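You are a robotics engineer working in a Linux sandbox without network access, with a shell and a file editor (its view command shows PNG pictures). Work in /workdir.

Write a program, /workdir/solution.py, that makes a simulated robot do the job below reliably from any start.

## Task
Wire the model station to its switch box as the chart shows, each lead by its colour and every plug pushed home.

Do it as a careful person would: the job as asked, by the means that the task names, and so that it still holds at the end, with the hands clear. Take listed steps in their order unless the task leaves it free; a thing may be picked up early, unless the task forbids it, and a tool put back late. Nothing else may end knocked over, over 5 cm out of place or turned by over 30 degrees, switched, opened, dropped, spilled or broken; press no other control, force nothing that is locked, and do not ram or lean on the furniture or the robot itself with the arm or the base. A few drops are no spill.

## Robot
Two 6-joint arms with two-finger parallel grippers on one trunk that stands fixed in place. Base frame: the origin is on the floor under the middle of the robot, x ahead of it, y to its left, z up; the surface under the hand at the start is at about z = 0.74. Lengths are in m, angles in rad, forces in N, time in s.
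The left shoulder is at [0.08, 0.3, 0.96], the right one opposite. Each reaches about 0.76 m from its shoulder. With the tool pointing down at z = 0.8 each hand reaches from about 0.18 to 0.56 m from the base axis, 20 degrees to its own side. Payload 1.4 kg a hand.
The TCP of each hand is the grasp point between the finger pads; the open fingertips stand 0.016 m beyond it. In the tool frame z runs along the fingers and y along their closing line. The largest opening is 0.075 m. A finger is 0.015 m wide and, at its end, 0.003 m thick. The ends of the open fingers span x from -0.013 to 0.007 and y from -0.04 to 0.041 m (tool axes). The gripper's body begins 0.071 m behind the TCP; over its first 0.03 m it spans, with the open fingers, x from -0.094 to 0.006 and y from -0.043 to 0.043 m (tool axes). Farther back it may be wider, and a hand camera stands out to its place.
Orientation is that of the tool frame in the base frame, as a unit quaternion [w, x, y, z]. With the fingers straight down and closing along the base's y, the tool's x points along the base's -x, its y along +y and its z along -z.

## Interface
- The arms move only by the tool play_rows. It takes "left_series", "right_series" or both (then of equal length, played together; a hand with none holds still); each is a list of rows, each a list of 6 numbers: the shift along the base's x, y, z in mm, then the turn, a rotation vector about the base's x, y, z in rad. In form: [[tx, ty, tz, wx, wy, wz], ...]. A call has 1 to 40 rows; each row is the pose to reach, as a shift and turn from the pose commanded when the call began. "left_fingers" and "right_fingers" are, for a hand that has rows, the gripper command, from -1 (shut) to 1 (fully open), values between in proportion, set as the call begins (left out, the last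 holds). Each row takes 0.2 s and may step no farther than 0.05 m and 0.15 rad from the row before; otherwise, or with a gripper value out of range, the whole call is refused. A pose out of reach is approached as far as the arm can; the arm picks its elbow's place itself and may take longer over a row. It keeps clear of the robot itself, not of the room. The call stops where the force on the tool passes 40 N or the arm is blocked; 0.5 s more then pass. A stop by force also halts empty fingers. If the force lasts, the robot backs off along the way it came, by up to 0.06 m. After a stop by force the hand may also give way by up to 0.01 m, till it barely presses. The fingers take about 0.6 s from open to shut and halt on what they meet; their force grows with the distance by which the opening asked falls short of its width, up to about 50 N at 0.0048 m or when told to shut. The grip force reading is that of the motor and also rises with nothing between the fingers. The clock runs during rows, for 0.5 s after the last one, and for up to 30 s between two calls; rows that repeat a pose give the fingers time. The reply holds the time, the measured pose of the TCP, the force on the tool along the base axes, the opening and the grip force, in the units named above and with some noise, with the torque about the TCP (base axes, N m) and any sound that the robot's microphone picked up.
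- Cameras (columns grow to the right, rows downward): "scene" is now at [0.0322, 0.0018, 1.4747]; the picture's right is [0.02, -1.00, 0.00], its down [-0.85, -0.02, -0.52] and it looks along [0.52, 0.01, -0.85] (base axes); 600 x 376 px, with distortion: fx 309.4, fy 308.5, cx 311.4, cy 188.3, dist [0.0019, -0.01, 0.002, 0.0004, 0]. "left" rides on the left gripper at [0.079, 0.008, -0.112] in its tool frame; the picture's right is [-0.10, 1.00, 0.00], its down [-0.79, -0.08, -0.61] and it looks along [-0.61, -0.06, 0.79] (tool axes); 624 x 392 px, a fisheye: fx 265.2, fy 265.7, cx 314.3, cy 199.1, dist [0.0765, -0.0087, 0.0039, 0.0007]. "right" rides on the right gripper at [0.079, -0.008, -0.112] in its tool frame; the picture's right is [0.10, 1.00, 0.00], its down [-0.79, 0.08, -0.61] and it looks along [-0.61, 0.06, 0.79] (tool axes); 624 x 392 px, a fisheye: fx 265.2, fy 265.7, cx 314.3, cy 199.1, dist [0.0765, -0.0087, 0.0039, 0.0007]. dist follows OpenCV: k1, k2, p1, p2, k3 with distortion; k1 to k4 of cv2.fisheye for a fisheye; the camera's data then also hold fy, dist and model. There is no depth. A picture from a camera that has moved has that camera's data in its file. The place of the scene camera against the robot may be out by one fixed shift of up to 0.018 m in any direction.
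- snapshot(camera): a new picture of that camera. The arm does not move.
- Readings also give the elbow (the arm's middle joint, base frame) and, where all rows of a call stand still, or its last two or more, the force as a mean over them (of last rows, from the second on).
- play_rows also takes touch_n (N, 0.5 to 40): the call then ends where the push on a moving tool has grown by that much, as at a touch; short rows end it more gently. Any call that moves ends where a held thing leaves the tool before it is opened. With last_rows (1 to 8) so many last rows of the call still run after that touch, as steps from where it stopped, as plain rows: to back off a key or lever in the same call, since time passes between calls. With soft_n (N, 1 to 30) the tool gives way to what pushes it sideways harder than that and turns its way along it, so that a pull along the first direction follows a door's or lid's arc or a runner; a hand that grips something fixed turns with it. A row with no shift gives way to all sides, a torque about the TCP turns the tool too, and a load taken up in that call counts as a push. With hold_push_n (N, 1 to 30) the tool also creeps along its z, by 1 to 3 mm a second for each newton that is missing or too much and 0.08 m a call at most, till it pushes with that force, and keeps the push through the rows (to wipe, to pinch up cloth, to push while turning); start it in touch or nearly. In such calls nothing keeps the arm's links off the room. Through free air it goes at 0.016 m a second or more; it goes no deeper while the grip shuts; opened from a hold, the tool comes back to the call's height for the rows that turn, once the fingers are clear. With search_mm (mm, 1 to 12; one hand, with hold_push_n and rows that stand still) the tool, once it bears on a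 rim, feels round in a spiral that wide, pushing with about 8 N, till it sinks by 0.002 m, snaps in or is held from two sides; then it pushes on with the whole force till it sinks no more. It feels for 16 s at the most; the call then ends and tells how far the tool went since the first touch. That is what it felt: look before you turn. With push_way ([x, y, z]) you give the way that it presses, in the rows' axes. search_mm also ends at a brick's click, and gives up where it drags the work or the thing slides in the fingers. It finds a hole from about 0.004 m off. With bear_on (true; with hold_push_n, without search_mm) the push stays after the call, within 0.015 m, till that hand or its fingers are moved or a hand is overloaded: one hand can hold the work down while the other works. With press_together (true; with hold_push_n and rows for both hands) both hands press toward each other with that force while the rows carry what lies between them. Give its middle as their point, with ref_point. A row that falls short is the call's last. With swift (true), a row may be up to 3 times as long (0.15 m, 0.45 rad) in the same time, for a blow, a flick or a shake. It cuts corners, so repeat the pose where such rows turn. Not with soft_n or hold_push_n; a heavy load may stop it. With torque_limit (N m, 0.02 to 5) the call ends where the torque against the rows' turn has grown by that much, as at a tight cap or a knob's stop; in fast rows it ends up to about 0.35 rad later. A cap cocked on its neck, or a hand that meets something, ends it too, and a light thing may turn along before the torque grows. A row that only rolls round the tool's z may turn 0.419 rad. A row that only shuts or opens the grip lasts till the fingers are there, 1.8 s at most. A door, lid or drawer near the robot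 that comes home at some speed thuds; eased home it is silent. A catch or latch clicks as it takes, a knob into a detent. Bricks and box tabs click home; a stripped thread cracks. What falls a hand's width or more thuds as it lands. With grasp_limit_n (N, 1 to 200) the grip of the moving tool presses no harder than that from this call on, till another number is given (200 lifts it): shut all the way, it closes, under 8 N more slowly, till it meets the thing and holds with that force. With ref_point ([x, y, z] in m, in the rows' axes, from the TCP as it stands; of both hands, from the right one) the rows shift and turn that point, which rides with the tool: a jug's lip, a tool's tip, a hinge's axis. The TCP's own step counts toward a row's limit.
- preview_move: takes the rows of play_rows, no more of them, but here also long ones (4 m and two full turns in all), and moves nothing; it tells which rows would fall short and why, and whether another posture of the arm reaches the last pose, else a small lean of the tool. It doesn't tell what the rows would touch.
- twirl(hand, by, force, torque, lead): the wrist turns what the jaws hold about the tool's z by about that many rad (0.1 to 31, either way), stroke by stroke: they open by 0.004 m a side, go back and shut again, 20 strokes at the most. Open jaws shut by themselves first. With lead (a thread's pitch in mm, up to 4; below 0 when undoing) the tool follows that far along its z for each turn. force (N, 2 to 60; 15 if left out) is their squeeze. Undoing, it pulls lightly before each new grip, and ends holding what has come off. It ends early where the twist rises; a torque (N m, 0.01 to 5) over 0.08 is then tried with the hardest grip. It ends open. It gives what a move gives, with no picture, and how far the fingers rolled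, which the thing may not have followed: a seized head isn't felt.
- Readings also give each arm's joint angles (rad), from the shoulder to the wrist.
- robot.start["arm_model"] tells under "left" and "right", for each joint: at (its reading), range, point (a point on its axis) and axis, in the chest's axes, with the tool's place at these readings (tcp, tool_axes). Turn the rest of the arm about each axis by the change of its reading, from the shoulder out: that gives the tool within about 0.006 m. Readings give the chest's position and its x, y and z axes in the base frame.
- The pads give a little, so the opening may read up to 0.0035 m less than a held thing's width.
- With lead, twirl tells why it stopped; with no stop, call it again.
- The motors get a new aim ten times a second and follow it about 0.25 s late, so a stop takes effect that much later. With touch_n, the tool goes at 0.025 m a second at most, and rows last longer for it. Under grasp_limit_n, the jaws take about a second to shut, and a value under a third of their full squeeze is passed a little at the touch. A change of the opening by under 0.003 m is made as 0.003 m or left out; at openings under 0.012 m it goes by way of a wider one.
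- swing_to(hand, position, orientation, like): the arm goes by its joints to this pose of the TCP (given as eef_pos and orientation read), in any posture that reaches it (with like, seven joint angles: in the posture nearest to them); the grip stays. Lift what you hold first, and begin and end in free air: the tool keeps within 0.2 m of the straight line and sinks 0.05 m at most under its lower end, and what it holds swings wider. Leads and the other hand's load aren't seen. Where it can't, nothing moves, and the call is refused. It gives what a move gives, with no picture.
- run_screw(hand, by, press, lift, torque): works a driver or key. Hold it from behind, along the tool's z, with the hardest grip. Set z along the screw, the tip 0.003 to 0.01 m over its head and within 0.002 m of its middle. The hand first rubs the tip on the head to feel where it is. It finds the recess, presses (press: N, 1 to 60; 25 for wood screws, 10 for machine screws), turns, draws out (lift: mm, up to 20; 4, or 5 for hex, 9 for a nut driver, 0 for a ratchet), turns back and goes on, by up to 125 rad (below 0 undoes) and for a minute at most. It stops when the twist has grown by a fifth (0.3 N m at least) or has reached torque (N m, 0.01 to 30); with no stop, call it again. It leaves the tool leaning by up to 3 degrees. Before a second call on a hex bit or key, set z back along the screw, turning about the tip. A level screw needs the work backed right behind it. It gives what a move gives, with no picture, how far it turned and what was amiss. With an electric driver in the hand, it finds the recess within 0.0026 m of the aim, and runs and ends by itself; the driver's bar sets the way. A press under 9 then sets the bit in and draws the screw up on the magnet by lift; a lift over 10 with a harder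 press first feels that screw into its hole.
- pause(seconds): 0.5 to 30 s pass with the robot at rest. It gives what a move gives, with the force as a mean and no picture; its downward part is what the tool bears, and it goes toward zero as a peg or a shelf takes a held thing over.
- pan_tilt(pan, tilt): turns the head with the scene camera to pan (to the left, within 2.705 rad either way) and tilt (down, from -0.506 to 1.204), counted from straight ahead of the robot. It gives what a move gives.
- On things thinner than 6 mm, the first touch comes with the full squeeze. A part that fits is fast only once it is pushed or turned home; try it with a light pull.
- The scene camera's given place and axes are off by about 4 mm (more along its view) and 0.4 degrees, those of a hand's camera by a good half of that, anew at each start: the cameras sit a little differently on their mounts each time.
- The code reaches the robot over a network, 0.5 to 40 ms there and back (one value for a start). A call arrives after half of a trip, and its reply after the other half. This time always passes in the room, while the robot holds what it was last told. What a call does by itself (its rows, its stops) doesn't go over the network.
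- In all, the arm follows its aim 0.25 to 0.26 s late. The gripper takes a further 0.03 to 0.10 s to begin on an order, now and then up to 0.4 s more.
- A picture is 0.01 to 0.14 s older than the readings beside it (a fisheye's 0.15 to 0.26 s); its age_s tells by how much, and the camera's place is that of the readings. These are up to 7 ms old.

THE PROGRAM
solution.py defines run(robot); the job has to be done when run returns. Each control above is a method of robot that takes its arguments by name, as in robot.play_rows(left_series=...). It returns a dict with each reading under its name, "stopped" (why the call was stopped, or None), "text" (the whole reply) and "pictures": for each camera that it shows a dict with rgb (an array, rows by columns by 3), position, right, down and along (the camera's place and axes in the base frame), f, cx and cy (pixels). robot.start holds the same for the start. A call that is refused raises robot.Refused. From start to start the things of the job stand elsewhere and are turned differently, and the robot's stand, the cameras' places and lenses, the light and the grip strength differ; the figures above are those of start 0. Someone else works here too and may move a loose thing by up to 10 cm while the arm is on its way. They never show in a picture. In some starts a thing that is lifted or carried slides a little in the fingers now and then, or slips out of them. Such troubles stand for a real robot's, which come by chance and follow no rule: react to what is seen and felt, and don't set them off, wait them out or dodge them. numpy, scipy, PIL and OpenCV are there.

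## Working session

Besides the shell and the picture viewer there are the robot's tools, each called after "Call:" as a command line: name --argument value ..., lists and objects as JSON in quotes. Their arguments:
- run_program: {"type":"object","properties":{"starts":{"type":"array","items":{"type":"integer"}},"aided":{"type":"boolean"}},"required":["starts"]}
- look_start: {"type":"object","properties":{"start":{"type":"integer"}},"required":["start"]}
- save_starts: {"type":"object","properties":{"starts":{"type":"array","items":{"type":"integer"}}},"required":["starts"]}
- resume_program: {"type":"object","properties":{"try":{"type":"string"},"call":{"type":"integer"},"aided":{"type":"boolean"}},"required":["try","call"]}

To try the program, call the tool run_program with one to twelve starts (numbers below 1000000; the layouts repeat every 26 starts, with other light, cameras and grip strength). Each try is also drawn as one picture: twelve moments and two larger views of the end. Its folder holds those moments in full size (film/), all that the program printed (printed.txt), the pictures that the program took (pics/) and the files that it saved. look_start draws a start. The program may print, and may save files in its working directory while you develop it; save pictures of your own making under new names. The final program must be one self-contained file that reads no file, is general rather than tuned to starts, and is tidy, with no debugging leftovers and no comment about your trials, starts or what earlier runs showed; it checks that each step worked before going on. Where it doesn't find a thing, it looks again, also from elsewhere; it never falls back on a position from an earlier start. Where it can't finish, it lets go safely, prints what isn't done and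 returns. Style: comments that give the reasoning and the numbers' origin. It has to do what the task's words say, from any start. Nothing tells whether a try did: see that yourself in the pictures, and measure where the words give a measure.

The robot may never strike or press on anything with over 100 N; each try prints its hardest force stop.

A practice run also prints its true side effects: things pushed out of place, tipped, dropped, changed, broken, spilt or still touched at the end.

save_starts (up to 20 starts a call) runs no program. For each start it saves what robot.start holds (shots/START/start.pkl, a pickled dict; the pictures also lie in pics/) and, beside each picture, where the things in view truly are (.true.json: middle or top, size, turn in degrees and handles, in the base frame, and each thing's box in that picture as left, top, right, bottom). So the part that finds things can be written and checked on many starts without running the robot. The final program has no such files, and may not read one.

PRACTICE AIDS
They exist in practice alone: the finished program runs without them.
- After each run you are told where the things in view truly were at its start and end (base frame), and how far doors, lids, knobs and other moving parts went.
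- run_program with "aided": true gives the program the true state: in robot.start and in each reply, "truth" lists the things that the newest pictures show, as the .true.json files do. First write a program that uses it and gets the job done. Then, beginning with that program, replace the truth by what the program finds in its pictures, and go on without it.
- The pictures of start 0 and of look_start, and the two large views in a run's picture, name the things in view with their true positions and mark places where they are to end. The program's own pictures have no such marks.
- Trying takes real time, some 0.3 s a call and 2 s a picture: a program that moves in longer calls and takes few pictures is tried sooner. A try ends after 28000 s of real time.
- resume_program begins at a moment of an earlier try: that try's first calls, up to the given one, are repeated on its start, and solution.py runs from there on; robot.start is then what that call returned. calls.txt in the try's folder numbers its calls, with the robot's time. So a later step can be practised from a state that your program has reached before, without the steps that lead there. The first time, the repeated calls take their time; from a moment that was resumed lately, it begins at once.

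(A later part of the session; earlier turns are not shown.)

```bash
cd /workdir && head -c 28000 src/e_job.py
```

```text
# ---------------------------------------------------------------- the job

# The chart behind the station: each lead's number on the switch box and its label on the station.
CHART = {"red": (1, "CROSSING"), "yellow": (2, "SIGNAL"), "green": (3, "CLOCK"), "blue": (4, "LAMPS"),
         "orange": (5, "CABIN"), "black": (6, "STATION"), "purple": (7, "POINTS")}
LABELS = ["SIGNAL", "CROSSING", "LAMPS", "STATION", "CLOCK", "POINTS", "CABIN"]  # as printed, from the left
# The same as sockets, counted from the left and from 0.
WIRING = {colour: (number - 1, LABELS.index(label)) for colour, (number, label) in CHART.items()}
# The chart sets no order. A wired cord loops outward from the box's front to the station and covers the sockets there,
# so the box is filled from both ends inward; each cord then lies on top of those before it.
ORDER = [(colour, end) for colour in ("purple", "black", "orange", "red", "yellow", "green", "blue") for end in (0, 1)]
OUTWARD = {colour: 1 if box < 4 else -1 for colour, (box, _) in WIRING.items()}  # each loop's side, as a sign of y
FLIPPING = ("purple", "black", "red", "green")  # their sockets on the station do not draw their loops outward
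# Tilts of the hand in degrees and their cost. 35 suits the fingers' sloping front and keeps the camera off the table;
# steeper ones serve where the camera would meet the robot's body.
TILTS = {35: 0, 31: 0.3, 40: 0.4, 25: 0.5, 15: 0.7, 7: 0.9, 0: 1.1, -7: 1.6}
PAD = np.array([0.001, 0.0, 0.011])  # the middle of the pads at a lying plug's height, in the tool frame
CORD = 0.27  # m from a plug's tail to its twin's
# Where a plug can be held: place ahead of its nose, radius there, and cost. All but the body serve only to draw it
# out of a heap or a corner.
PARTS = {"body": (-BODY / 2, RADIUS, 0), "pin": (0.009, 0.002, 0.5), "tail": (-BODY - CONE - 0.004, 0.002, 0.5),
         "cord": (-BODY - CONE - 0.035, 0.002, 1.3)}
WIDE, NARROW = 0.008, 0.0045  # room to each side between the open fingers; a plug is placed to about 2 mm
STANDOFF = 0.014  # from the pin's tip to the face while the hand comes down, inside any cord that hangs there
HOME = 0.0027  # a plug that has not snapped stands out by 3 mm or more; pictures tell it to about 1 mm
SURE = 0.62  # plugs in plain sight score 0.75 or more, other things 0.55 at most
PATIENCE = 5000  # s after which nothing new is begun; without setbacks the job takes about 1200
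RELAY = 6  # what it costs to lay a plug down and take it again; a fair grip costs under 1


def describe(place):
    colour, end = place
    return f"{colour} plug in {('switch box', 'station')[end]} socket {CHART[colour][end]}"


class Grip:
    """How a hand takes a plug: its tilt, its lean, its heading against the plug's, and by which part.

    A direct grip is one with which the plug can go straight into its socket.
    """

    def __init__(self, arm, tilt, lean=0.0, skew=0.0, part="body", margin=WIDE, direct=False):
        self.arm, self.tilt, self.lean, self.skew, self.part, self.margin = arm, tilt, lean, skew, part, margin
        self.direct, self.reversed = direct, abs(skew) > np.pi / 2
        # Steep fingers jut out ahead, so they must sit farther back to stay off the box's upper edge; but not so far
        # that one pad misses the body of a skewed plug.
        rearmost = 0.0205 * max(tilt, 0) - 0.0275 + 0.01 * abs(np.sin(skew))
        self.along = min(-0.015, rearmost) if direct else PARTS[part][0]
        if part == "tail":  # tilted pads reach less far ahead, and should still catch the cone
            self.along += 0.008 * tilt * max(np.cos(skew), 0)
        # A skewed plug needs more room between the fingers.
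        self.opening = 2 * (PARTS[part][1] + margin) + 0.02 * abs(np.sin(skew))

    def pose(self, plug, follow=0.0):
        """Pads around the part and the lowest fingertip on the table; the tilt follows a share of the plug's pitch."""
        R = tool_axes(plug.yaw + self.skew, self.tilt + follow * plug.pitch * np.cos(self.skew), self.lean)
        p = plug.at(self.along) - R @ PAD
        p[2] += TABLE - np.vstack(self.arm.fingers((p, R), self.opening))[:, 2].min()
        return p, R

    def held(self):
        """The plug in the tool frame, if it is taken by its body as meant."""
        axis = np.array([-np.cos(self.tilt), 0, np.sin(self.tilt)])
        return Plug(PAD - axis * self.along, axis)


def crowding(view, colour, plug, part, margin):
    """The cost of what lies where the fingers would land and sweep: about 12 for a cord right across."""
    (along, radius, _), side = PARTS[part], unit(np.cross(UP, plug.axis))
    line = plug.at(along + np.linspace(-0.014 if part == "body" else -0.009, 0.007, 9))[:, None]
    if part == "cord":
        line = line - (RADIUS - radius) * UP
        between = line + np.linspace(-margin, margin, 17)[:, None] * side
        if view.sample(view.maps[colour], between).max(1).mean() < 0.8:
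            return np.inf  # the cord has curved away, or does not show
    across = np.linspace(radius + 0.003, radius + margin + 0.004, 6)
    points = line + np.r_[across, -across][:, None] * side
    # Seen at a slant, the plug itself covers some of these places.
    beside = np.abs((points - plug.nose) @ unit(np.cross(plug.axis, plug.middle - view.p))) > radius + 0.0025
    share = np.where(view.sees(points) & beside, view.sample(view.clutter, points), 0.03).mean()
    return float(np.clip(60 * (share - 0.015), 0, 12))


class Socket:
    """A held plug before its socket; places are those of the pin's tip: depth behind the face, aside, higher."""

    def __init__(self, arm, held, target, reserve=0):
        """A plan asks for a reserve of 1, since the plug will not be held quite as planned."""
        self.arm, self.held, self.target, self.reserve = arm, held, target, reserve
        self.tall = target.nose[2] > TABLE + 0.04  # the station's front, not the box's
        self.axes = np.array([target.axis, unit(np.cross(UP, target.axis)), UP])
        self.usable = any(self.fits(lean, force) for force in (16, 13) for lean in rad([0, 10, -10, 20, -20]))

    def fits(self, lean, force):
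        """Lines the plug up at this lean of the hand; True if the arm can lead it in and push so hard."""
        arm, held, target = self.arm, self.held, self.target
        self.tilt = np.arctan2(held.axis[2], -held.axis[0])
        R = tool_axes(target.yaw, self.tilt, lean)
        self.R = rotm(np.cross(R @ held.axis, target.axis)) @ R
        q = arm.angles(*self.pose(PIN))
        # With the elbow bent by less than 0.6 rad, the arm is too near its full reach to be led finely.
        # Steep fingers would meet the models on the station; flat ones bring the camera down among the cords.
        if q is None or q[2] < 0.6 + 0.15 * self.reserve or not rad(27 if self.tall else -12) < self.tilt < rad(46):
            return False
        self.strength = arm.strength(q, target.axis, target.nose)
        room = arm.room(*self.pose(-STANDOFF), 0.011)
        return self.strength >= force + self.reserve and room > 0.03 + 0.04 * self.reserve

    def update(self, held):
        """Takes over how the plug is truly held, and lines it up afresh if the arm can."""
        lined_up, self.held = Socket(self.arm, held, self.target), held
        if lined_up.usable and np.linalg.norm(rotv(lined_up.R @ self.R.T)) < rad(15):
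            self.R, self.strength = lined_up.R, lined_up.strength

    def headroom(self):
        """How far the fingers' sloping fronts stay before the upper edge of the face when the plug is home."""
        p, R = self.pose(PIN)
        depth, _, height = self.axes @ ((FINGER[1::2] * [1, 0, 1]) @ R.T + p - self.target.nose).T
        return -np.interp(0.0275 if self.tall else 0.0154, height, depth)

    def pose(self, depth, aside=0.0, higher=0.0):
        return self.target.nose + np.array([depth, aside, higher]) @ self.axes - self.R @ self.held.at(PIN), self.R

    def tip(self):
        return self.axes @ (self.held.moved(*self.arm.pose()).at(PIN) - self.target.nose)

    def press(self, force, *place, rock=0.0):
        """Pushes straight in; with rock (rad), the hand first circles once about the pin, leaning by that much."""
        p, R = self.pose(*place)
        pin = p + R @ self.held.at(PIN / 2)
        turns = [rotm(rock * np.array([0, np.cos(angle), np.sin(angle)]) @ self.axes)
                 for angle in np.linspace(0, 2 * np.pi, 17) if rock]
        poses = [(pin + turn @ (p - pin), turn @ R) for turn in turns] + [(p, R)]
        if not self.arm.press(poses, force * self.target.axis, self.held.at(PIN)):
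            raise Setback("the arm was stopped")
        if np.abs(self.tip() - place).max() > 0.012:
            raise Setback("the plug does not meet the face where it should")

    def ease(self):
        """Takes the push away, so that the hand does not spring forward when the fingers open."""
        self.arm.lead = np.zeros(6)
        self.arm.press([self.pose(*self.tip())], np.zeros(3), self.held.at(PIN), step=0.015)

    def back_off(self):
        self.arm.go([self.pose(-STANDOFF, *self.tip()[1:])], step=0.008)


class Job:
    def __init__(self, robot):
        self.robot = robot
        self.arms = [Arm(robot, "left"), Arm(robot, "right")]
        self.rig, self.sun = None, False
        self.seated = set()  # of places: (colour, 0 for the box or 1 for the station)
        self.snapped = set()  # those among them where a snap was heard
        self.unsure = set()  # those where the last push brought none
        self.checks = dict.fromkeys(ORDER, 0)  # how often a plug was looked after since it went in
        self.setbacks = dict.fromkeys(ORDER, 0)
        self.cleared = dict.fromkeys(WIRING, 0)  # how often a lead was moved out of another's way
        self.loose = {colour: [] for colour in WIRING}  # where free plugs were last seen
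        self.lost_at = {}  # where to begin looking for a plug that is not in that list
        self.failures = []  # of (spot, grip) that came to nothing
        self.handled = 0  # counts the times that leads were moved, after which what was seen is stale
        self.tints, self.serves, self.parked = {}, {}, set()
        self.ground = level_lattice([0.1, -0.75, TABLE], 0.003, 250, 500)
        # For each lead, what else lies there: 0 is bare table, 1 anything, 0.5 unseen.
        self.litter = {colour: np.full(self.ground.shape[:2], 0.5, np.float32) for colour in WIRING}
        self.looks = 0  # since a plug was last reached for
        self.searched = {}  # the count of handlings at which each lead was last searched for

    def home(self, colour, end):
        """The plug as it sits when it is pushed home."""
        owner = self.rig.station if end else self.rig.box
        return Plug(owner.socket(WIRING[colour][end]), heading(owner.pose[2]))

    def open_ends(self, colour):
        return [end for end in (0, 1) if (colour, end) not in self.seated]

    def anchor(self, colour):
        """Where the cord is held by a plug that is already home, or None."""
        return next((self.home(colour, end).at(-BODY - CONE) for end in (0, 1) if (colour, end) in self.seated), None)

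    def within_cord(self, colour, point, extra):
        """Whether a lead's free end could reach a point, were the cord longer by extra."""
        anchor = self.anchor(colour)
        return anchor is None or np.linalg.norm(point - anchor) < CORD + extra

    def outward(self, colour, point):
        """How far a point lies beside a lead's socket on the box, toward where its loop should hang."""
        return OUTWARD[colour] * (self.rig.box.local(point) - self.rig.box.local(self.home(colour, 0).nose))[1]

    def failed_at(self, plug, within=0.015):
        """The grips on this spot that came to nothing."""
        return [grip for place, grip in self.failures if np.linalg.norm(place - plug.middle) < within]

    def credit(self, plug):
        return plug.score - 0.05 * len(self.failed_at(plug))

    def free_plugs(self, colour):
        """The likeliest of the plugs that were seen, as many as the lead has free."""
        return sorted(self.loose[colour], key=self.credit, reverse=True)[:len(self.open_ends(colour))]

    def found(self, colour):
        return any(self.credit(plug) > SURE for plug in self.loose[colour])

    # ------------------------------------------------------------ moving

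    def clearance(self, arm, p, R, gap=0.028):
        """How near the hand comes to anything but the table under its fingertips."""
        points, radii = arm.hull((p, R), gap)
        gaps = [self.rig.distance(points) - radii, (points[:, 2] - TABLE - radii)[-len(HAND):]]
        for place in self.seated:
            line = self.home(*place).at(-np.linspace(0, BODY + CONE, 5))
            gaps.append(np.linalg.norm(points[:, None] - line, axis=-1).min(1) - radii - RADIUS)
        return min(gap.min() for gap in gaps)

    def park(self, arm):
        """Out to its own side, where it hides nothing and leaves the other arm room."""
        if arm not in self.parked:
            p, R = np.array([0.27, 0.45 * arm.sign, 1.0]), tool_axes(0, 0)
            adrift = arm.adrift
            arm.move(self.route(arm, p - 0.05 * adrift * UP, R, 0.09, [arm.pose()[0]]), hold=2)
            if adrift:
                arm.swing(p, R)
            self.parked.add(arm)

    def route(self, arm, p, R, over, via, gap=0.0):
        """Up, across and down: as low as clears the rig, and far enough ahead to turn clear of the robot."""
        arm.rest = (np.zeros(3), np.eye(3))
        (p0, R0), goal, gap = arm.pose(), arm.angles(p, R), max(gap, arm.gap)
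        if goal is None:
            raise Setback("out of reach")
        stops, routes = via + [p], []
        turns = [arm.pose(q)[1] for q in np.linspace(arm.q, goal, len(stops))]
        for height in TABLE + np.arange(over, 0.28, 0.03):
            for ahead in (0, 0.27, 0.33):
                poses = [(np.maximum(at, [ahead, -1, height]), turn) for at, turn in zip(stops, turns)]
                if p0[2] < height - 0.03 and arm.room(p0 + 0.02 * UP, R0, gap) > 0:
                    poses.insert(0, (p0 + 0.02 * UP, R0))
                if ahead > p[0]:
                    poses.append((np.maximum(p, [0, -1, min(height, p[2] + 0.03)]), R))
                commands = arm.path([pose for pose in poses if arm.room(*pose) > 0] + [(p, R)])
                # Near both ends, the rig is as close as it has to be.
                across = [q for q in commands if np.hypot(*(arm.pose(q)[0] - [p0, p]).T[:2]).min() > 0.015]
                lack = (sum(max(0.015 - self.clearance(arm, *arm.pose(q), gap), 0) for q in across)
                        + sum(max(min(0.008, arm.spare(goal, gap)) - arm.spare(q, gap), 0) for q in commands))
                if lack < 0.001:
                    return commands
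                routes.append((lack + 0.01 * (height + ahead), commands))
        return min(routes, key=lambda route: route[0])[1]

    def travel(self, arm, p, R, opening=None):
        for other in self.arms:
            if other is not arm or arm.adrift:
                self.park(other)
        self.parked.discard(arm)
        arm.move(self.route(arm, p, R, 0.09, [arm.pose()[0]], opening or 0), hold=2, opening=opening)

    def tow(self, grip, colour, commands):
        """Moves with a plug, a few centimetres at a time, so that a slip or a snag is noticed at once."""
        arm = grip.arm
        trail = [arm.command] * 2
        for command in commands:
            arm.move([command], hold=0, step=0.03)
            self.lost_at[colour] = arm.pose()[0]
            self.check_grip(grip)
            # Free, the hand rests up to 12 mm off its command; 22 mm is a pull of about 8 N.
            if arm.lag() > 0.022 + 0.01 * arm.adrift:
                arm.move(trail[:-3:-1], step=0.02)
                raise Setback("the cord is caught")
            trail.append(command)

    def carry(self, grip, colour, p, R, over):
        arm, anchor = grip.arm, self.anchor(colour)
        via = [arm.pose()[0]]
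        if anchor is not None and np.linalg.norm(anchor - via[0]) > CORD - 0.06:
            via[0] = via[0] + 0.03 * unit(anchor - via[0])  # a stretched cord leaves no length for rising
        start, end = self.rig.box.local(via[0]), self.rig.box.local(p)
        if start[0] > -0.04 and abs(start[1]) > 0.17 and abs(end[1]) < abs(start[1]) - 0.05 and end[0] < 0:
            via.append(self.rig.box.world([-0.09, start[1], 0.05]))  # keeps what trails off the box's corner
        if anchor is not None and end[2] > 0.05:
            # A cord's slack stays on the side from which its plug comes to the station.
            y = self.rig.box.local(anchor)[1]
            if self.outward(colour, via[0]) < 0.03:
                via.append(self.rig.box.world([-0.03, y + 0.15 * OUTWARD[colour], 0.05]))
            if abs(y) > 0.1:  # the two outermost can come in low, so that a twisted cord does not flip over
                via, over = via + [self.rig.box.world([0.04, y + 0.17 * OUTWARD[colour], 0.05])], 0.075
        self.tow(grip, colour, self.route(arm, p, R, over, via))

    # ------------------------------------------------------------ seeing

    def look(self, arm, learn=True):
        view = arm.snapshot()
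        view.tracked = self.rig.track(arm, view, learn=learn)  # DEV: self.rig.track(arm, view, learn=learn)
        tint = table_colour(view, self.rig, self.sun)
        self.tints[arm] = self.tints[arm] if tint is None else tint
        sort_colours(view, self.tints[arm], self.sun)
        SEEN(self, arm, view)
        return view

    def calibrate(self):
        """Finds the rig with the head, then shows it to each hand's camera from several sides."""
        self.rig = Rig(self.arms)
        for arm in self.arms:
            arm.go([(np.array([0.27, 0.45 * arm.sign, 1.0]), tool_axes(0, 0))], opening=0.028)
            self.parked.add(arm)
        for pan, tilt in ((0, 1.0), (0, 0.85), (0.25, 1.0), (-0.25, 1.0)):
            self.robot.pan_tilt(pan=pan, tilt=tilt)
            pose, score = self.rig.locate(View(self.robot.snapshot(camera="scene")["pictures"]["scene"]))
            NOTE("rig", pose, score)
            if score > 0.45:  # 0.8 in even light, 0.6 when bleached by the sun or half hidden
                break
        else:
            raise Setback("the station is not in sight")
        self.rig.set(pose)
        # Places against the box and the hand's heading and tilt; the first ones show both rows of sockets whole.
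        stands = [(-0.02, 0.02, 0.15, 0, 33), (-0.04, 0.10, 0.12, -15, 33), (-0.05, 0.0, 0.09, 0, 35),
                  (0.02, 0.08, 0.10, 10, 33), (0.02, 0.17, 0.13, -45, 25), (-0.06, 0.2, 0.11, -50, 15)]
        sun_shares = []
        for arm in self.arms:
            good = 0
            for k, (x, y, z, yaw, tilt) in enumerate(stands * 3):
                p, R = self.rig.box.world([x, y * arm.sign, z]), tool_axes(rad(yaw * arm.sign), rad(tilt))
                if good < len(stands) and arm.room(p, R) > 0.05:
                    self.travel(arm, p, R)
                    view = arm.snapshot()
                    # In even light 20 or more of the 22 sketched marks fit; hard shadows may leave only 13.
                    if self.rig.track(arm, view) if good else self.rig.lock(arm, view, 17 if k < len(stands) else 12):
                        good += 1
                        self.rig.gather(view)
                        sun_shares.append(sun_share(view, self.rig))
                        self.sun = bool(np.median(sun_shares) > 0.1)
                        tint = table_colour(view, self.rig, self.sun)
                        self.tints[arm] = self.tints.get(arm) if tint is None else tint
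                    NOTE("cal", arm.side, good, self.sun, getattr(view, "fit", None))
            if good < 3:
                raise Setback(f"the {arm.side} camera does not find the sockets")
        self.rig.learn()

    def in_sight(self, view, points, steepness, distance):
        rays = view.p - points
        length = np.linalg.norm(rays, axis=-1)
        return ((rays[..., 2] > np.sin(rad(steepness)) * length) & (length < distance) & view.sees(points)
                & ~self.rig.hides(view, points))

    def spot(self, view, colours, around, size):
        """Brings the list of free plugs up to date from a picture of the table around a point."""
        cell = 0.002
        points = level_lattice(np.r_[around[:2] - size / 2, LYING], cell, *[int(size / cell)] * 2)
        # Flatter than 25 degrees or farther than 0.4 m, a plug is too few pixels to judge.
        useful = self.in_sight(view, points, 25, 0.4)

        def judged(plug):
            """Seen well enough to trust what lies beside it, or that it is gone."""
            off = np.abs(plug.middle - around)[:2].max()
            ends = plug.at(np.array([0.004, -BODY - 0.004]))
            return off < 0.03 or off < size / 2 - 0.02 and self.in_sight(view, ends, 48, 0.35).all()

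        for colour in colours:
            plugs = []
            for plug in spot_plugs(view, colour, points, useful):
                # A plug in a socket looks like one that lies behind it on the table.
                plugged = any(plug.axis @ home.axis > 0.97
                              and np.linalg.norm(np.cross(plug.middle - view.p, unit(home.middle - view.p))) < 0.014
                              for home in (self.home(colour, 0), self.home(colour, 1)))
                on_rig = self.rig.hides(view, plug.at(np.linspace(-BODY, 0, 3))).any()
                if not plugged and not on_rig and self.within_cord(colour, plug.middle, 0.06):
                    plug.crowding = {(part, margin): crowding(view, colour, plug, part, margin)
                                     for part in PARTS for margin in (WIDE, NARROW)}
                    plug.seen = self.handled if judged(plug) else -1
                    plugs.append(plug)
            NOTE("spot", colour, [(plug.middle, round(np.degrees(plug.yaw)), round(plug.score, 2), plug.seen, round(plug.crowding["body", WIDE], 1)) for plug in plugs])
            old = [plug for plug in self.loose[colour] if not judged(plug)]
            self.loose[colour] = []
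            for plug in sorted(plugs + old, key=lambda plug: (plug.seen < self.handled, plug in old, -plug.score)):
                if all(np.linalg.norm(plug.middle - other.middle) > 0.011 + 0.008 * (plug.seen != other.seen)
                       for other in self.loose[colour]):
                    self.loose[colour].append(plug)
            del self.loose[colour][3:]

    def overlook(self, spot, turn=0):
        """A picture from above a point with the nearer hand, whose heading can be turned to see round a cord."""
        arms = sorted(self.arms, key=lambda arm: -arm.sign * spot[1] - 0.1 * (arm not in self.parked))
        for tilt in rad([0, 12, 25, 38]):
            for arm in arms:
                for yaw in rad((np.array([-20, 10, -50]) - turn) * arm.sign):
                    R = tool_axes(yaw, tilt)
                    # The part of the picture that the fingers leave free lies about 15 degrees ahead of the tool.
                    p = spot - 0.24 * heading(yaw, tilt + rad(15 - 90)) - R @ [0.079, 0, -0.112]
                    if arm.room(p, R, 0.075) > 0.08 and self.clearance(arm, p, R, 0.075) > 0.02:
                        self.travel(arm, p, R, opening=0.075)
                        return self.look(arm)
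        return None

    def survey(self, spot, turn=0):
        """Notes the free plugs and the bare table around a point."""
        view = self.overlook(np.r_[spot[:2], LYING], turn)
        if view:
            seen = self.in_sight(view, self.ground, 35, 0.4)
            for colour, litter in self.litter.items():
                others = view.clutter * (cv2.dilate(view.maps[colour], np.ones((5, 5))) < 0.5)
                litter[seen] = view.sample(cv2.dilate(others, np.ones((3, 3))), self.ground[seen])
            self.spot(view, [colour for colour in WIRING if self.open_ends(colour)], spot, 0.5)

    def search(self, colour=None, turn=0):
        """Goes over the table: all of it, or from where a lead was lost until it is found."""
        spots = [self.rig.box.world([x, y, 0]) for x, y in
                 [(-0.12, -0.2), (-0.1, -0.33), (0.03, -0.3), (0.17, -0.32), (0.07, -0.1), (-0.11, 0.0), (0.07, 0.1),
                  (0.17, 0.32), (0.03, 0.3), (-0.1, 0.33), (-0.12, 0.2)]]
        if colour:
            near = self.lost_at.get(colour, self.home(colour, 0).nose)
            spots = [near] + sorted((spot for spot in spots if self.within_cord(colour, spot, 0.12)),
                                    key=lambda spot: np.linalg.norm(spot - near))
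        for spot in spots:
            self.survey(spot, turn)
            if colour and self.found(colour):
                break

    def standing_out(self, view, colour, end):
        """How far a plug stands out of its socket in a picture; None if it does not show there."""
        home = self.home(colour, end)
        if not view or not view.sees(home.at(-np.linspace(0, BODY + CONE, 5))).all():
            return None
        outs = np.arange(0, PIN, 0.0005)
        scores = np.array([plug_score(view, colour, home.at(-out), home.axis) for out in outs])
        best = np.argmax(scores - 20 * outs)  # where cords hide the ends, a slight edge does not speak against home
        NOTE("inspect", colour, end, np.array([outs[best] * 1000, 2]), scores[best], view.tracked)
        return outs[best] if scores[best] > 0.3 else None

    def shows_empty(self, view, place):
        """Whether a socket's bare ring and hole show in a picture."""
        face = (self.rig.box_front, self.rig.front)[place[1]]
        return bool(view) and any(np.linalg.norm(owner.world(mark) - self.home(*place).nose) < 0.002
                                  for owner, mark, _ in face.matches(view, 0.003))

    # ------------------------------------------------------------ planning

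    def choose_grip(self, plug, place, limit=40):
        """The cost of the cheapest grip that an arm can take, for a place or for none, and the grip."""
        options = []
        for arm in self.arms:
            for tilt, tilt_cost in TILTS.items():
                if place and (arm, tilt, place) not in self.serves:
                    held = Grip(arm, rad(tilt), direct=True).held()
                    self.serves[arm, tilt, place] = Socket(arm, held, self.home(*place), 1).usable
                for part, margin in plug.crowding or [("body", WIDE)]:
                    cost = (tilt_cost + plug.crowding.get((part, margin), 0) + 0.7 * (margin == NARROW)
                            + PARTS[part][2] + (part != "body") * tilt / 20 - 0.3 * (arm.sign * plug.nose[1] > 0))
                    for back in (0, 180):
                        direct = self.serves.get((arm, tilt, place), False) and part == "body" and not back
                        extra = RELAY * (not direct)
                        for failed in self.failed_at(plug):  # the more a grip is like one that failed, the worse
                            extra += 1 + (part == failed.part) * (1 + 2 * (direct == failed.direct))
                        if direct or tilt in (35, 15, 0):
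                            options += [(cost + extra + (lean / 12) ** 2 + (skew / 22) ** 2 * WIDE / margin,
                                         arm, (tilt, lean, skew + back), part, margin, direct)
                                        for lean in (0, 10, -10, 20, -20, 30, -30) for skew in range(-60, 61, 10)]
        best, rooms = (99, None), {}
        for cost, arm, angles, part, margin, direct in sorted(options, key=lambda option: option[0]):
            if cost >= min(limit, best[0]):
                break
            key = (arm, angles, part)
            if rooms.get(key, 1) > 0.07:
                grip = Grip(arm, *wrap(rad(angles)), part, margin, direct)
                p, R = grip.pose(plug)
  
```

```bash
cd /workdir && tail -c +28001 src/e_job.py
```

```text
              if key not in rooms:
                    rooms[key] = min(arm.room(p, R), arm.room(p + 0.03 * UP, R) + 0.03)
                gap = self.clearance(arm, p, R, grip.opening) if rooms[key] > 0.07 else 0
                # What only just fits may no longer do so when the plug is seen from close by.
                cost += 1.0 * (rooms[key] < 0.13) + 1.5 * (gap < 0.008)
                if gap > 0.003 and cost < best[0]:
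                    best = (cost, grip)
        return best

    def before_socket(self, colour, plug):
        """Whether a plug lies where its twin and the cord would cover it once that is in the box."""
        x, y, _ = self.rig.box.local(plug.middle) - self.rig.box.local(self.home(colour, 0).nose)
        return -0.16 < x < 0 and abs(y) < 0.07

    def under_loop(self, colour, plug, margin=0.0):
        """Whether a plug lies where this lead will hang: a loop of 0.27 m bulges 0.11 m to one side."""
        x, y, _ = self.rig.box.local(plug.middle)
        middle = np.mean([self.rig.box.local(self.home(colour, end).nose)[1] for end in (0, 1)])
        return abs(x) < 0.085 + margin and abs(y - middle) < 0.11 + margin

    def wrong_end(self, colour, plug):
        """A cord keeps the U that it lies in: whether that would bend inward with this plug in the box."""
        return any(plug.axis @ twin.axis > 0 and (twin.score > SURE or np.linalg.norm(twin.middle - plug.middle) < 0.06)
                   and np.cross(plug.axis + twin.axis, twin.middle - plug.middle)[2] * OUTWARD[colour] < 0
                   for twin in self.free_plugs(colour))

    def awkward(self, colour, plug):
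        """Whether the twin would be left hard to take if this plug were simply drawn to the box."""
        twin = next((other for other in self.free_plugs(colour) if other is not plug and other.score > SURE), None)
        if twin is None:
            return self.anchor(colour) is None
        # The black lead runs inward to the station; left as it lay, its loop would flip over onto the empty sockets.
        # Within 0.3 m of the robot, a tilted hand has no room for its camera.
        return (colour == "black" or self.wrong_end(colour, plug) or plug.axis @ twin.axis < 0.7 or twin.middle[0] < 0.3
                or self.before_socket(colour, twin) or self.bed_cost((colour, 1), self.dragged(colour, twin), 0.03) > 3)

    def dragged(self, colour, plug):
        """Where a plug is drawn to when its twin goes into the box."""
        anchor = self.home(colour, 0).at(-BODY - CONE) * [1, 1, 0] + LYING * UP
        away = plug.nose - anchor
        return plug if np.linalg.norm(away) < CORD - 0.02 else Plug(anchor + (CORD - 0.01) * unit(away), away)

    def waits_for(self, place):
        """The other leads that are to be wired before this place."""
        return {colour for colour, end in ORDER[:ORDER.index(place)] if end and self.open_ends(colour)} - {place[0]}

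    def littered(self, colour, plug, behind, room):
        """The share of the table that other leads cover, around a plug and as far behind it."""
        line = plug.at(np.arange(-BODY - behind, room + 0.001, 0.006))
        area = line[:, None] + np.arange(-room, room + 0.001, 0.004)[:, None] * heading(plug.yaw + np.pi / 2)
        return View.pick(self.litter[colour], (area - self.ground[0, 0])[..., :2] / 0.003).mean()

    def bed_cost(self, place, plug, room):
        """What speaks against a plug's lying here: what else lies within room (m), loops to come, and failures."""
        colour, end = place
        return (30 * self.littered(colour, plug, room, room) + len(self.failed_at(plug, 0.04))
                + 10 * any(self.under_loop(other, plug) for other in self.waits_for(place))
                + 2 * end * (self.outward(colour, plug.middle) < 0.05))

    def best_bed(self, place, options, feasible):
        """The cheapest feasible of (cost, plug) options, with the grip that it allows counted in; or None."""
        best, least, tried = None, np.inf, 0
        for cost, plug in sorted(options, key=lambda option: option[0]):
            if cost > least or tried > 60:
                break
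            if feasible(plug):
                tried += 1
                cost += min(self.choose_grip(plug, place, 2.5)[0] + 0.3, RELAY + 1)
                if cost < least:
                    best, least = plug, cost
        NOTE("bed", place, best and (best.middle, np.degrees(best.yaw)), least)
        return best

    def plan(self, colour, plug, direct=True):
        """The cost of taking this plug for the lead's next socket, or just to move it, and the grip."""
        place = (colour, self.open_ends(colour)[0]) if direct else None
        key = (place, len(self.failures))
        if key not in plug.plans:
            plug.plans[key] = self.choose_grip(plug, place)
        cost, grip = plug.plans[key]
        if direct:
            cost += 1.5 * self.awkward(colour, plug)
            cost += (RELAY + 1) * (colour in FLIPPING and self.wrong_end(colour, plug))
        return cost + 12 * max(0.7 - plug.score, 0), grip

    # ------------------------------------------------------------ handling

    def close_in(self, colour, planned, grip):
        """Brings the open hand down to just above a plug and finds it exactly, from two heights."""
        arm = grip.arm
        p, R = grip.pose(planned)
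        height = next(h for h in (0.09, 0.07, 0.05, 0.03) if h < 0.04 or arm.room(p + h * UP, R) > 0.02)
        self.travel(arm, p + height * UP, R, opening=max(grip.opening, 0.028))
        first = self.look(arm)
        plug = fit_either_way(first, colour, planned, (0.006, 0.005, 1e-4, 0.1, 1e-3), (0.03, 0.03, 1e-4, 0.5, 1e-3),
                              bias=0.1)
        NOTE("hover", plug.middle, plug.axis, plug.score)
        if plug.score > 0.3 and plug.axis @ planned.axis > 0.9:
            p, R = grip.pose(plug)
            arm.go([(p + 0.024 * UP, R)], hold=2, step=0.025, opening=grip.opening)
            plug = fit_plug([first, self.look(arm)], colour, plug, (0.004, 0.001, 0.004, 0.04, 0.15),
                            (0.03, 0.02, 0.008, 0.3, 0.25))
            # A plug rests on the table; if it seems to lie higher, the fit and the hand's height share the blame.
            error = (plug.middle[2] - TABLE - rest_height(plug.pitch)) * UP
            NOTE("plug", plug.middle, np.degrees([plug.yaw, plug.pitch]), error[2] * 1000, plug.score, self.truth(colour))
            if plug.score > 0.45:
                arm.rest = (arm.rest[0] - error / 2, arm.rest[1])
                if abs(plug.pitch) > rad(9):  # three times what the fit errs by
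                    return plug.moved(-error, np.eye(3))
                return lying(plug.middle, plug.yaw)
        self.spot(first, [colour], planned.middle, 0.28)  # someone may have moved it by 0.1 m
        raise Setback("the plug is not where it was")

    def pick(self, colour, planned, grip):
        """Takes a plug off the table and returns its pose in the tool frame."""
        arm = grip.arm
        self.lost_at[colour] = planned.middle
        self.loose[colour].remove(planned)
        plug = self.close_in(colour, planned, grip)
        for follow in (1, 0.5, 0):
            p, R = grip.pose(plug, follow)
            if min(arm.room(p, R), arm.room(p + 0.025 * UP, R)) > 0.02 and self.clearance(arm, p, R, grip.opening) > 0:
                break
        else:
            raise Setback("the plug lies out of this grip's reach")
        self.handled += 1
        for height in (0.02, 0.017, 0.014, 0.009, 0.004, 0):
            arm.step(p + height * UP, R)
            if height < 0.01 and arm.pose()[0][2] > p[2] + height + 0.008:
                break
        else:
            arm.press([(p, R)], -3 * UP, PAD)
        NOTE("down", (arm.pose()[0] - p) * 1000, arm.force)
        if arm.pose()[0][2] > p[2] + 0.006:
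            raise Setback("a finger has landed on something")
        if plug.at(grip.along)[2] > LYING + 0.002:
            arm.settle(p + (plug.at(grip.along)[2] - LYING) * UP, R, 0.0012)
        arm.grip(0)
        self.check_grip(grip)
        p, R = arm.pose()
        # The pads turn the plug square to themselves.
        level = unit(np.cross(R[:, 1], UP))
        level *= np.sign(level @ plug.axis)
        axis = unit(R.T @ (level + np.tan(plug.pitch) * UP) * [1, 0, 1])
        held = Plug(R.T @ (plug.at(grip.along) - p) * [1, 0, 1] - axis * grip.along, axis)
        # Drawn backward first, the pin does not lift a cord that lies over it. Near the robot, a nod makes room for that.
        lifts = [[(p + 0.004 * UP - 0.012 * level, R @ rotm([0, nod / 2, 0])),
                  (p + 0.025 * UP - 0.022 * level, R @ rotm([0, nod, 0]))] for nod in (0, 0.25, 0.5) if grip.part != "pin"]
        lifts = (lift for lift in lifts
                 if all(arm.room(*pose) > 0.05 and self.clearance(arm, *pose, arm.gap) > 0.006 for pose in lift))
        arm.go(next(lifts, [(p + 0.025 * UP, R)]), step=0.012)
        self.check_grip(grip)
        NOTE("held", held.nose, held.axis, arm.gap)
        return held

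    def draw_out(self, grip, colour, twin):
        """Draws a lead from under a cord that lies across it, which would else be thrown over or lifted along."""
        arm, R = grip.arm, grip.arm.pose()[1]
        if self.littered(colour, twin, 0.13, 0.02) > 0.03:
            for p in twin.at(np.array([-0.26, -0.22, -0.18])) + 0.08 * UP:
                outward = abs(twin.nose[1]) + 0.1 < abs(p[1]) < 0.58
                if outward and arm.room(p, R) > 0.07 and self.clearance(arm, p, R) > 0.02:
                    return self.tow(grip, colour, self.route(arm, p, R, 0.06, [arm.pose()[0]]))

    def hoist(self, grip, colour, twin, end, end_axes):
        """Hangs a lead from the held plug, which untwists it, and lays its other end where it can be taken well.

        The hand then sinks to the pose end, before the box. The twin comes down on its pin and tips over toward it.
        It ends with its middle 39 mm from that spot, and with 0.7 of the heading that points away from the socket.
        """
        arm, home = grip.arm, self.home(colour, 0)

        def above(spot, higher=0.0):
            """With the hand 0.34 m high, the twin's pin hangs 15 mm above the table and 45 mm behind it."""
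            p = spot + [-0.045 if grip.reversed else 0.045, 0, 0.34 - RADIUS + higher]
            return next(((p, R) for R in (tool_axes(0, rad(35)), tool_axes(0, rad(55))) if arm.room(p, R) > 0.03), None)

        def footing(plug):
            return plug.middle + 0.039 * heading(plug.yaw / 0.7)

        options = []
        for x in np.arange(-0.1, 0.17, 0.02):
            for y in np.arange(-0.38, 0.39, 0.02):
                middle = self.rig.box.world([x, y, 0])
                plug = lying(middle, 0.7 * np.arctan2(*(middle - home.at(-0.08))[1::-1]))
                ends = plug.at(np.array([PIN, -BODY - CONE]))
                span = np.linalg.norm(ends[1] - home.at(-BODY - CONE))
                if 0.1 < span < CORD - 0.045 and self.rig.distance(ends).min() > 0.035:
                    cost = self.bed_cost((colour, 1), plug, 0.036) + 2 * np.linalg.norm(middle - twin.middle)
                    options.append((cost, plug))
        bed = self.best_bed((colour, 1), options, lambda plug: above(footing(plug)))
        if bed is None:
            return twin
        self.draw_out(grip, colour, twin)
        top, R = above(footing(bed))
        # The twin goes round the box's end, and high enough to pass over the loops that hang there.
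        corner = np.array([footing(bed)[0], max(twin.middle[1], footing(bed)[1], key=abs), LYING])
        spots = [*np.linspace(twin.middle, corner, 5), footing(bed)]
        poses = list(filter(None, (above(spot, 0.05) or above(spot, 0.025) or above(spot) for spot in spots)))
        self.tow(grip, colour, arm.path(poses[:1]))
        arm.go(poses[1:] + [(top, R)], step=0.02, hold=6)
        turn = rotv(end_axes @ R.T)
        # Straight down at first, so that the pin has a footing before the cord draws sideways.
        poses = [(top + (end - top) * [across, across, down], rotm(across * turn) @ R)
                 for across, down in ((0, 0.16), (0.25, 0.26), (0.5, 0.42), (0.75, 0.65), (1, 1))]
        arm.go([pose for pose in poses if arm.room(*pose) > 0.02], step=0.015)
        self.lost_at[colour] = bed.middle
        self.check_grip(grip)
        return bed

    @staticmethod
    def check_grip(grip):
        # In the soft pads the 12 mm body reads 10.8 mm, and more with a cord beside it. The bare cord reads nothing,
        # so only the next look tells whether it came along.
        if not {"body": 0.0097, "pin": 0.001}.get(grip.part, -1) < grip.arm.gap < 0.0122:
            raise Setback(f"the fingers do not hold the plug by its {grip.part} ({grip.arm.gap} m)")

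    def let_go(self, arm):
        """Opens the fingers a little and lifts them off, straight up where the arm can."""
        if arm.shut:
            arm.grip(max(0.022, arm.gap + 0.008))
        p, R = arm.pose()
        ways = [p + rise * UP - (0.04 - rise) * R[:, 2] for rise in (0.04, 0.02, 0)]
        # At full reach only the way to the shoulder is left, and at the robot's body only the way ahead.
        ways += [p + 0.03 * UP + 0.04 * way for way in (unit(arm.chain.points[0] - p), heading(0.0))
                 if self.clearance(arm, p + 0.015 * UP + 0.02 * way, R) > 0.005]
        # A nod frees a wrist that is at its stop.
        poses = [(way, R @ rotm([0, nod, 0])) for nod in (0, 0.15, -0.15) for way in ways]
        arm.go([max(poses, key=lambda pose: min(arm.room(*pose, arm.gap), 0.02))], step=0.02)

    def lay_down(self, grip, colour, origin, twins, wanted):
        """Lays the held plug on bare table, clear of the wanted lead's loop and where a good grip can be taken."""
        arm, place = grip.arm, (colour, self.open_ends(colour)[0])
        target, here = self.home(*place), arm.pose()[0]
        upright = Grip(arm, grip.tilt, 0, np.pi * grip.reversed, grip.part, direct=grip.direct)
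        now = np.arctan2(-arm.pose()[1][0, 1], arm.pose()[1][1, 1]) - upright.skew  # the plug's present heading
        # The top reaches 0.13 m or more before the box. Drawn straight back, a lead keeps its shape.
        beds = [lying(self.rig.box.world([x, y, 0]), yaw) for x in np.arange(-0.1, 0.17, 0.02)
                for y in np.arange(-0.42, 0.43, 0.03) for yaw in rad(np.arange(-120, 121, 30))]
        beds += [lying(origin.at(-back), origin.yaw) for back in np.arange(0.035, 0.11, 0.01)]
        options = []
        for plug in beds:
            if (self.rig.distance(plug.at(np.arange(-0.048, 0.025, 0.012))).min() > 0.02
                    and self.rig.box.local(plug.middle)[0] > -0.11
                    and self.within_cord(colour, plug.at(-BODY - CONE), -0.05)):
                cost = (self.bed_cost(place, plug, 0.024) + 3 * np.linalg.norm(plug.nose - here)
                        + 5 * any(np.linalg.norm(twin.middle - plug.middle) < 0.033 for twin in twins)
< truncated lines 248-317 >
...in (-0.008, -0.0065, -0.005):
                arm.step(*socket.pose(depth, *aim))
            self.check_grip(grip)
            if not poke:
                self.look(arm)
            for depth in (-0.004, -0.0028, -0.0016, -0.0004):
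                arm.step(*socket.pose(depth, *aim))
            lead, landed = arm.lead, socket.tip()
            arm.step(*socket.pose(0.0015, *aim))
            arm.lead = lead
            socket.press(5, 0.002, *aim)
            first = socket.tip()  # DEV
            if socket.tip()[0] > face + 0.001:
                socket.press(8, socket.tip()[0] + 0.002, *socket.tip()[1:])
            NOTE("poke", aim * 1000, landed * 1000, first * 1000, socket.tip() * 1000, face * 1000, arm.force)
            if socket.tip()[0] > face + 0.004:
                return
            # The hole's funnel would have caught the pin within 1.4 mm.
            belief *= 1 - 0.9 * np.exp(-(np.linalg.norm(places - landed[1:], axis=-1) / 0.0014) ** 4)
            arm.go([socket.pose(-0.012, *aim)], step=0.008)
        raise Setback("the pin does not find the hole")

    def push(self, place, socket):
        """Pushes ever harder until the plug snaps, then once more. Returns the force at which it did, or None.

        A straight plug snaps at about 11 N. What it takes beyond that is the friction of a pin that is askew by a
        degree or two, which rocking takes away.
        """
        arm, centre = socket.arm, socket.tip()[1:]
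        forces = [*range(14, socket.strength - 1, 3), socket.strength]
        for force, rock in [(11, 0)] + [(force, rock) for force in forces for rock in (0, rad(3))]:
            socket.press(force, min(socket.tip()[0] + 0.002, PIN + 0.001), *centre, rock=rock)
            NOTE("push", force, socket.strength, socket.tip() * 1000, arm.force, arm.sounds, "rock" * bool(rock))
            if "snap" in arm.sounds:
                self.snapped.add(place)
                socket.press(min(force + 4, socket.strength), PIN + 0.001, *centre)
                break
        socket.ease()
        NOTE("eased", socket.tip() * 1000, arm.gap, arm.sounds, round(socket.headroom() * 1000, 1))
        snapped, arm.sounds = "snap" in arm.sounds, ""
        return force if snapped else None

    def fresh_grip(self, arm, target):
        """The Socket for an arm that grips a plug which already stands in it; None if it cannot."""
        sockets = (Socket(arm, Grip(arm, rad(tilt), direct=True).held(), target) for tilt in TILTS)
        return next((socket for socket in sockets if socket.usable), None)

    def regrip(self, socket, depth):
        """Grips a plug afresh that stands in its socket, which lets it line itself up with the hole."""
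        arm, target = socket.arm, socket.target
        arm.grip(0.02)
        arm.settle(*socket.pose(depth))
        arm.grip(0)
        self.check_grip(Grip(arm, 0))
        socket.held = Plug(target.at(depth - PIN), target.axis).seen_from(*arm.pose())

    def push_home(self, place, socket):
        """Pushes a plug home whose pin is in the hole, and lets go of it there whatever happens.

        A plug that is held askew goes hard, and fingers too near its nose meet the face first. Either can leave it
        short, for the snap comes up to 2 mm before the end: both call for a new grip and a second push.
        """
        arm = socket.arm
        self.seated.add(place)
        self.unsure.add(place)
        try:
            force = self.push(place, socket)
            again = (not force or force > 14 or socket.headroom() < 0.002) and self.fresh_grip(arm, socket.target)
            if again:
                self.regrip(again, min(socket.tip()[0], PIN - 0.001))
                self.push(place, again)
            if place in self.snapped:  # one that has stayed home does not snap a second time
                self.unsure.discard(place)
        except Setback as setback:
            self.report(setback, place)
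            arm.play([arm.q])
        self.let_go(arm)

    def insert(self, grip, place, socket):
        arm, (colour, end) = grip.arm, place
        # 15 mm aside, the plug's rim shows against the plain face and not against the gold ring. At the box it comes
        # down on the side of the empty sockets: a wired cord caught under the pin would be pinched against the face.
        inward = WIRING[colour][end] - 3
        aside = 0.015 * (arm.sign if end and abs(inward) < 3 else np.sign(inward) or 1)
        self.carry(grip, colour, *socket.pose(-STANDOFF, aside), 0.085 + 0.02 * end)
        self.look(arm)
        socket.target = self.home(*place)
        arm.sounds = ""
        try:
            self.find_hole(grip, socket, self.feel_plug(colour, socket, aside))
        except Setback:
            socket.back_off()
            raise
        self.push_home(place, socket)

    def take_at(self, place, out):
        """Grips a plug that stands out of its socket, with the stronger arm. Returns None if none is there."""
        sockets = [self.fresh_grip(arm, self.home(*place)) for arm in self.arms]
        socket = max(filter(None, sockets), key=lambda socket: socket.strength, default=None)
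        if socket is None:
            raise Setback("the socket is out of reach")
        arm = socket.arm
        p, R = socket.pose(PIN - out)
        self.travel(arm, p + 0.03 * UP, R, opening=0.022)
        self.look(arm)
        for height in (0.022, 0.016, 0.01, 0.004):
            arm.step(p + height * UP, R)
        arm.sounds = ""
        try:
            self.regrip(socket, PIN - out)
        except Setback:
            empty = arm.shut and arm.gap < 0.006  # a cord at the most
            self.let_go(arm)
            if empty:
                return None
            raise
        return socket

    def handle(self, place, colour, plug, grip):
        """A plug goes into its socket, or to a better place."""
        arm, awkward = grip.arm, self.awkward(colour, plug)
        twins = [other for other in self.free_plugs(colour) if other is not plug]
        NOTE("grip", place, colour, arm.side, grip.part, grip.margin, np.degrees([grip.tilt, grip.lean, grip.skew]), grip.direct, plug.middle, round(np.degrees(plug.yaw)), [round(min(c, 99)) for c in plug.crowding.values()], "hoist" * bool(awkward and grip.direct))
        try:
            held = self.pick(colour, plug, grip)
            self.loose[colour] = []
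            if grip.direct:
                try:
                    socket, twin = Socket(arm, held, self.home(*place)), (twins + [plug])[0]
                    if not socket.usable:
                        raise Setback("the socket is out of this grip's reach")
                    if awkward:
                        twin = self.hoist(grip, colour, twin, *socket.pose(-0.026, 0, 0.07))
                    self.insert(grip, place, socket)
                    self.lost_at[colour] = self.dragged(colour, twin).middle
                    return
                except Setback as setback:
                    if arm.gap < 0.0097:
                        grip.part = "pin"  # it has slid in the fingers, but may still be carried to a good place
                    self.check_grip(grip)
                    self.report(setback, place)
                    self.failures.append((plug.middle, grip))
            elif arm.gap < 0.001:  # should the plug stay where it is, another grip will be tried
                self.failures.append((plug.middle, grip))
            elif self.setbacks[colour, 0] and any(np.linalg.norm(twin.middle - plug.middle) < 0.025 for twin in twins):
                # Plugs that have stayed together when one was moved are on a twisted cord.
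                end = self.home(colour, 0).at(-0.06) + 0.07 * UP
                twins = [self.hoist(grip, colour, twins[0], end, tool_axes(0, grip.tilt))]
            self.lay_down(grip, colour, plug, twins, place[0])
            self.setbacks[place] += colour == place[0] and not grip.direct  # so that this cannot go on for ever
        except Setback:
            self.failures.append((plug.middle, grip))
            raise

    # ------------------------------------------------------------ the whole job

    def report(self, setback, place=None):
        if place:
            self.setbacks[place] += 1
        print(f"!{len(self.robot.calls)} {place and place[0] + str(place[1])}: {setback}")  # DEV
        print(f"{describe(place)}: {setback}" if place else setback)

    def recover(self, place):
        """Looks for a plug that is neither home nor in the list."""
        colour, turn = place[0], 40 * (self.setbacks[place] % 2)
        self.searched[colour] = self.handled
        self.search(colour, turn)
        if not self.found(colour):
            out = self.standing_out(self.overlook(self.home(*place).middle, turn), *place)
            socket = None if out is None else self.take_at(place, out)
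            if socket:
                self.push_home(place, socket)
            elif not self.loose[colour]:
                raise Setback("no free plug in sight")

    def advance(self, place):
        """One step toward filling a socket: look, move another lead's plug out of the way, or take a plug."""
        colour = place[0]
        if place in self.unsure:
            return self.check(place)
        if not self.loose[colour] or not self.found(colour) and self.searched.get(colour) != self.handled:
            return self.recover(place)
        obstacles = [(other, plug) for other in WIRING if other != colour and self.cleared[other] < 3
                     for plug in self.free_plugs(other) if plug.score > SURE and self.under_loop(colour, plug)]
        options = [(*self.plan(other, plug, False), other, plug) for other, plug in obstacles]
        # One that is hard to take is better left where it is.
        options = [option for option in options if option[0] < RELAY + 6] or [
            (*self.plan(colour, plug), colour, plug) for plug in self.free_plugs(colour)]
        NOTE("options", [(o[2], round(o[0], 1)) for o in options])
        _, grip, other, plug = min(options, key=lambda option: option[0])
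        if grip is None:
            self.loose[colour] = []
            raise Setback("the plug cannot be reached")
        if plug.seen < self.handled and self.looks < 3:
            plug.seen, self.looks = self.handled, self.looks + 1
            return self.survey(plug.middle)
        self.looks = 0
        self.cleared[other] += other != colour
        self.handle(place, other, plug, grip)
        if other != colour:
            self.survey(plug.middle)

    def check(self, place):
        """Looks at a plug that is taken to be home, from several sides if need be, and sees to it if it is not."""
        self.checks[place] += 1
        colour, home, outs, empty, socket = place[0], self.home(*place), [], False, None
        for turn in (0, 45, -25):
            view = self.overlook(home.middle, turn)
            out = self.standing_out(view, *place)
            if out is not None and out < HOME and place in self.snapped:
                self.unsure.discard(place)
                return
            outs += [] if out is None else [out]
            empty = empty or self.shows_empty(view, place)
        if outs or place in self.unsure and not empty:
            self.unsure.add(place)
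            socket, empty = self.take_at(place, np.median(outs) if outs else 0.003), True
            if socket and (outs or place in self.snapped):
                return self.push_home(place, socket)
        if empty and not outs:
            for places in (self.seated, self.snapped, self.unsure):
                places.discard(place)
            self.checks[place], self.lost_at[colour] = 0, home.middle
            if socket:  # neither heard nor seen to go in, it only leans on the face
                self.handled += 1
                socket.back_off()
                grip = Grip(socket.arm, socket.tilt, direct=True)
                self.lay_down(grip, colour, lying(home.middle, home.yaw), [], colour)
            raise Setback("the plug is not in its socket")

    def attempt(self, step, *arguments, place=None):
        """Runs a step and tells whether it went through; whatever goes wrong in it, the hands end empty and clear."""
        try:
            step(*arguments)
            return True
        except (Setback, self.robot.Refused) as setback:
            self.report(setback, place)
        for arm in self.arms:
            for _ in range(2):
                try:
                    self.withdraw(arm)
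                    break
                except (Setback, self.robot.Refused) as setback:
                    self.report(setback)
        return False

    def wire(self):
        self.setbacks = dict.fromkeys(ORDER, 0)
        while max(arm.reply["time_s"] for arm in self.arms) < PATIENCE:
            todo = [(colour, end) for colour, end in ORDER
                    if self.open_ends(colour)[:1] == [end] and self.setbacks[colour, end] < 11
                    or (colour, end) in self.unsure and self.checks[colour, end] < 2]
            if not todo:
                break
            # A plug that gives much trouble waits for the others, which may be what is in its way.
            place = min(todo, key=lambda place: self.setbacks[place] > 6)
            self.attempt(self.advance, place, place=place)

    def inspect(self):
        """Looks at every plug once more, since handling the others may have drawn it out."""
        doubts = sorted(self.seated, key=lambda place: self.home(*place).nose[1])
        while doubts:
            place = doubts.pop(0)
            if place not in self.unsure:
                view = self.overlook(self.home(*place).middle)
                outs = {other: self.standing_out(view, *other) for other in [place] + doubts
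                        if np.linalg.norm(self.home(*other).middle - self.home(*place).middle) < 0.12}
                fine = {other for other, out in outs.items() if out is not None and out < HOME} - self.unsure
                doubts = [other for other in doubts if other not in fine]
                if place in fine:
                    continue
            self.attempt(self.check, place, place=place)

    def run(self):
        if any(self.attempt(self.calibrate) for _ in range(3)):
            self.attempt(self.search)
            for _ in range(4):
                self.wire()
                if self.attempt(self.inspect) and len(self.seated - self.unsure) == len(ORDER):
                    break
        for arm in self.arms * 2:
            self.attempt(self.park, arm)
        print("!seated", len(self.seated), "unsure", self.unsure, "missing", set(ORDER) - self.seated, self.handled, len(self.robot.calls))  # DEV
        missing = [describe(place) for place in ORDER if place not in self.seated - self.unsure]
        print("Not done: " + "; ".join(missing) if missing else "All plugs are home.")


def run(robot):
    Job(robot).run()
```

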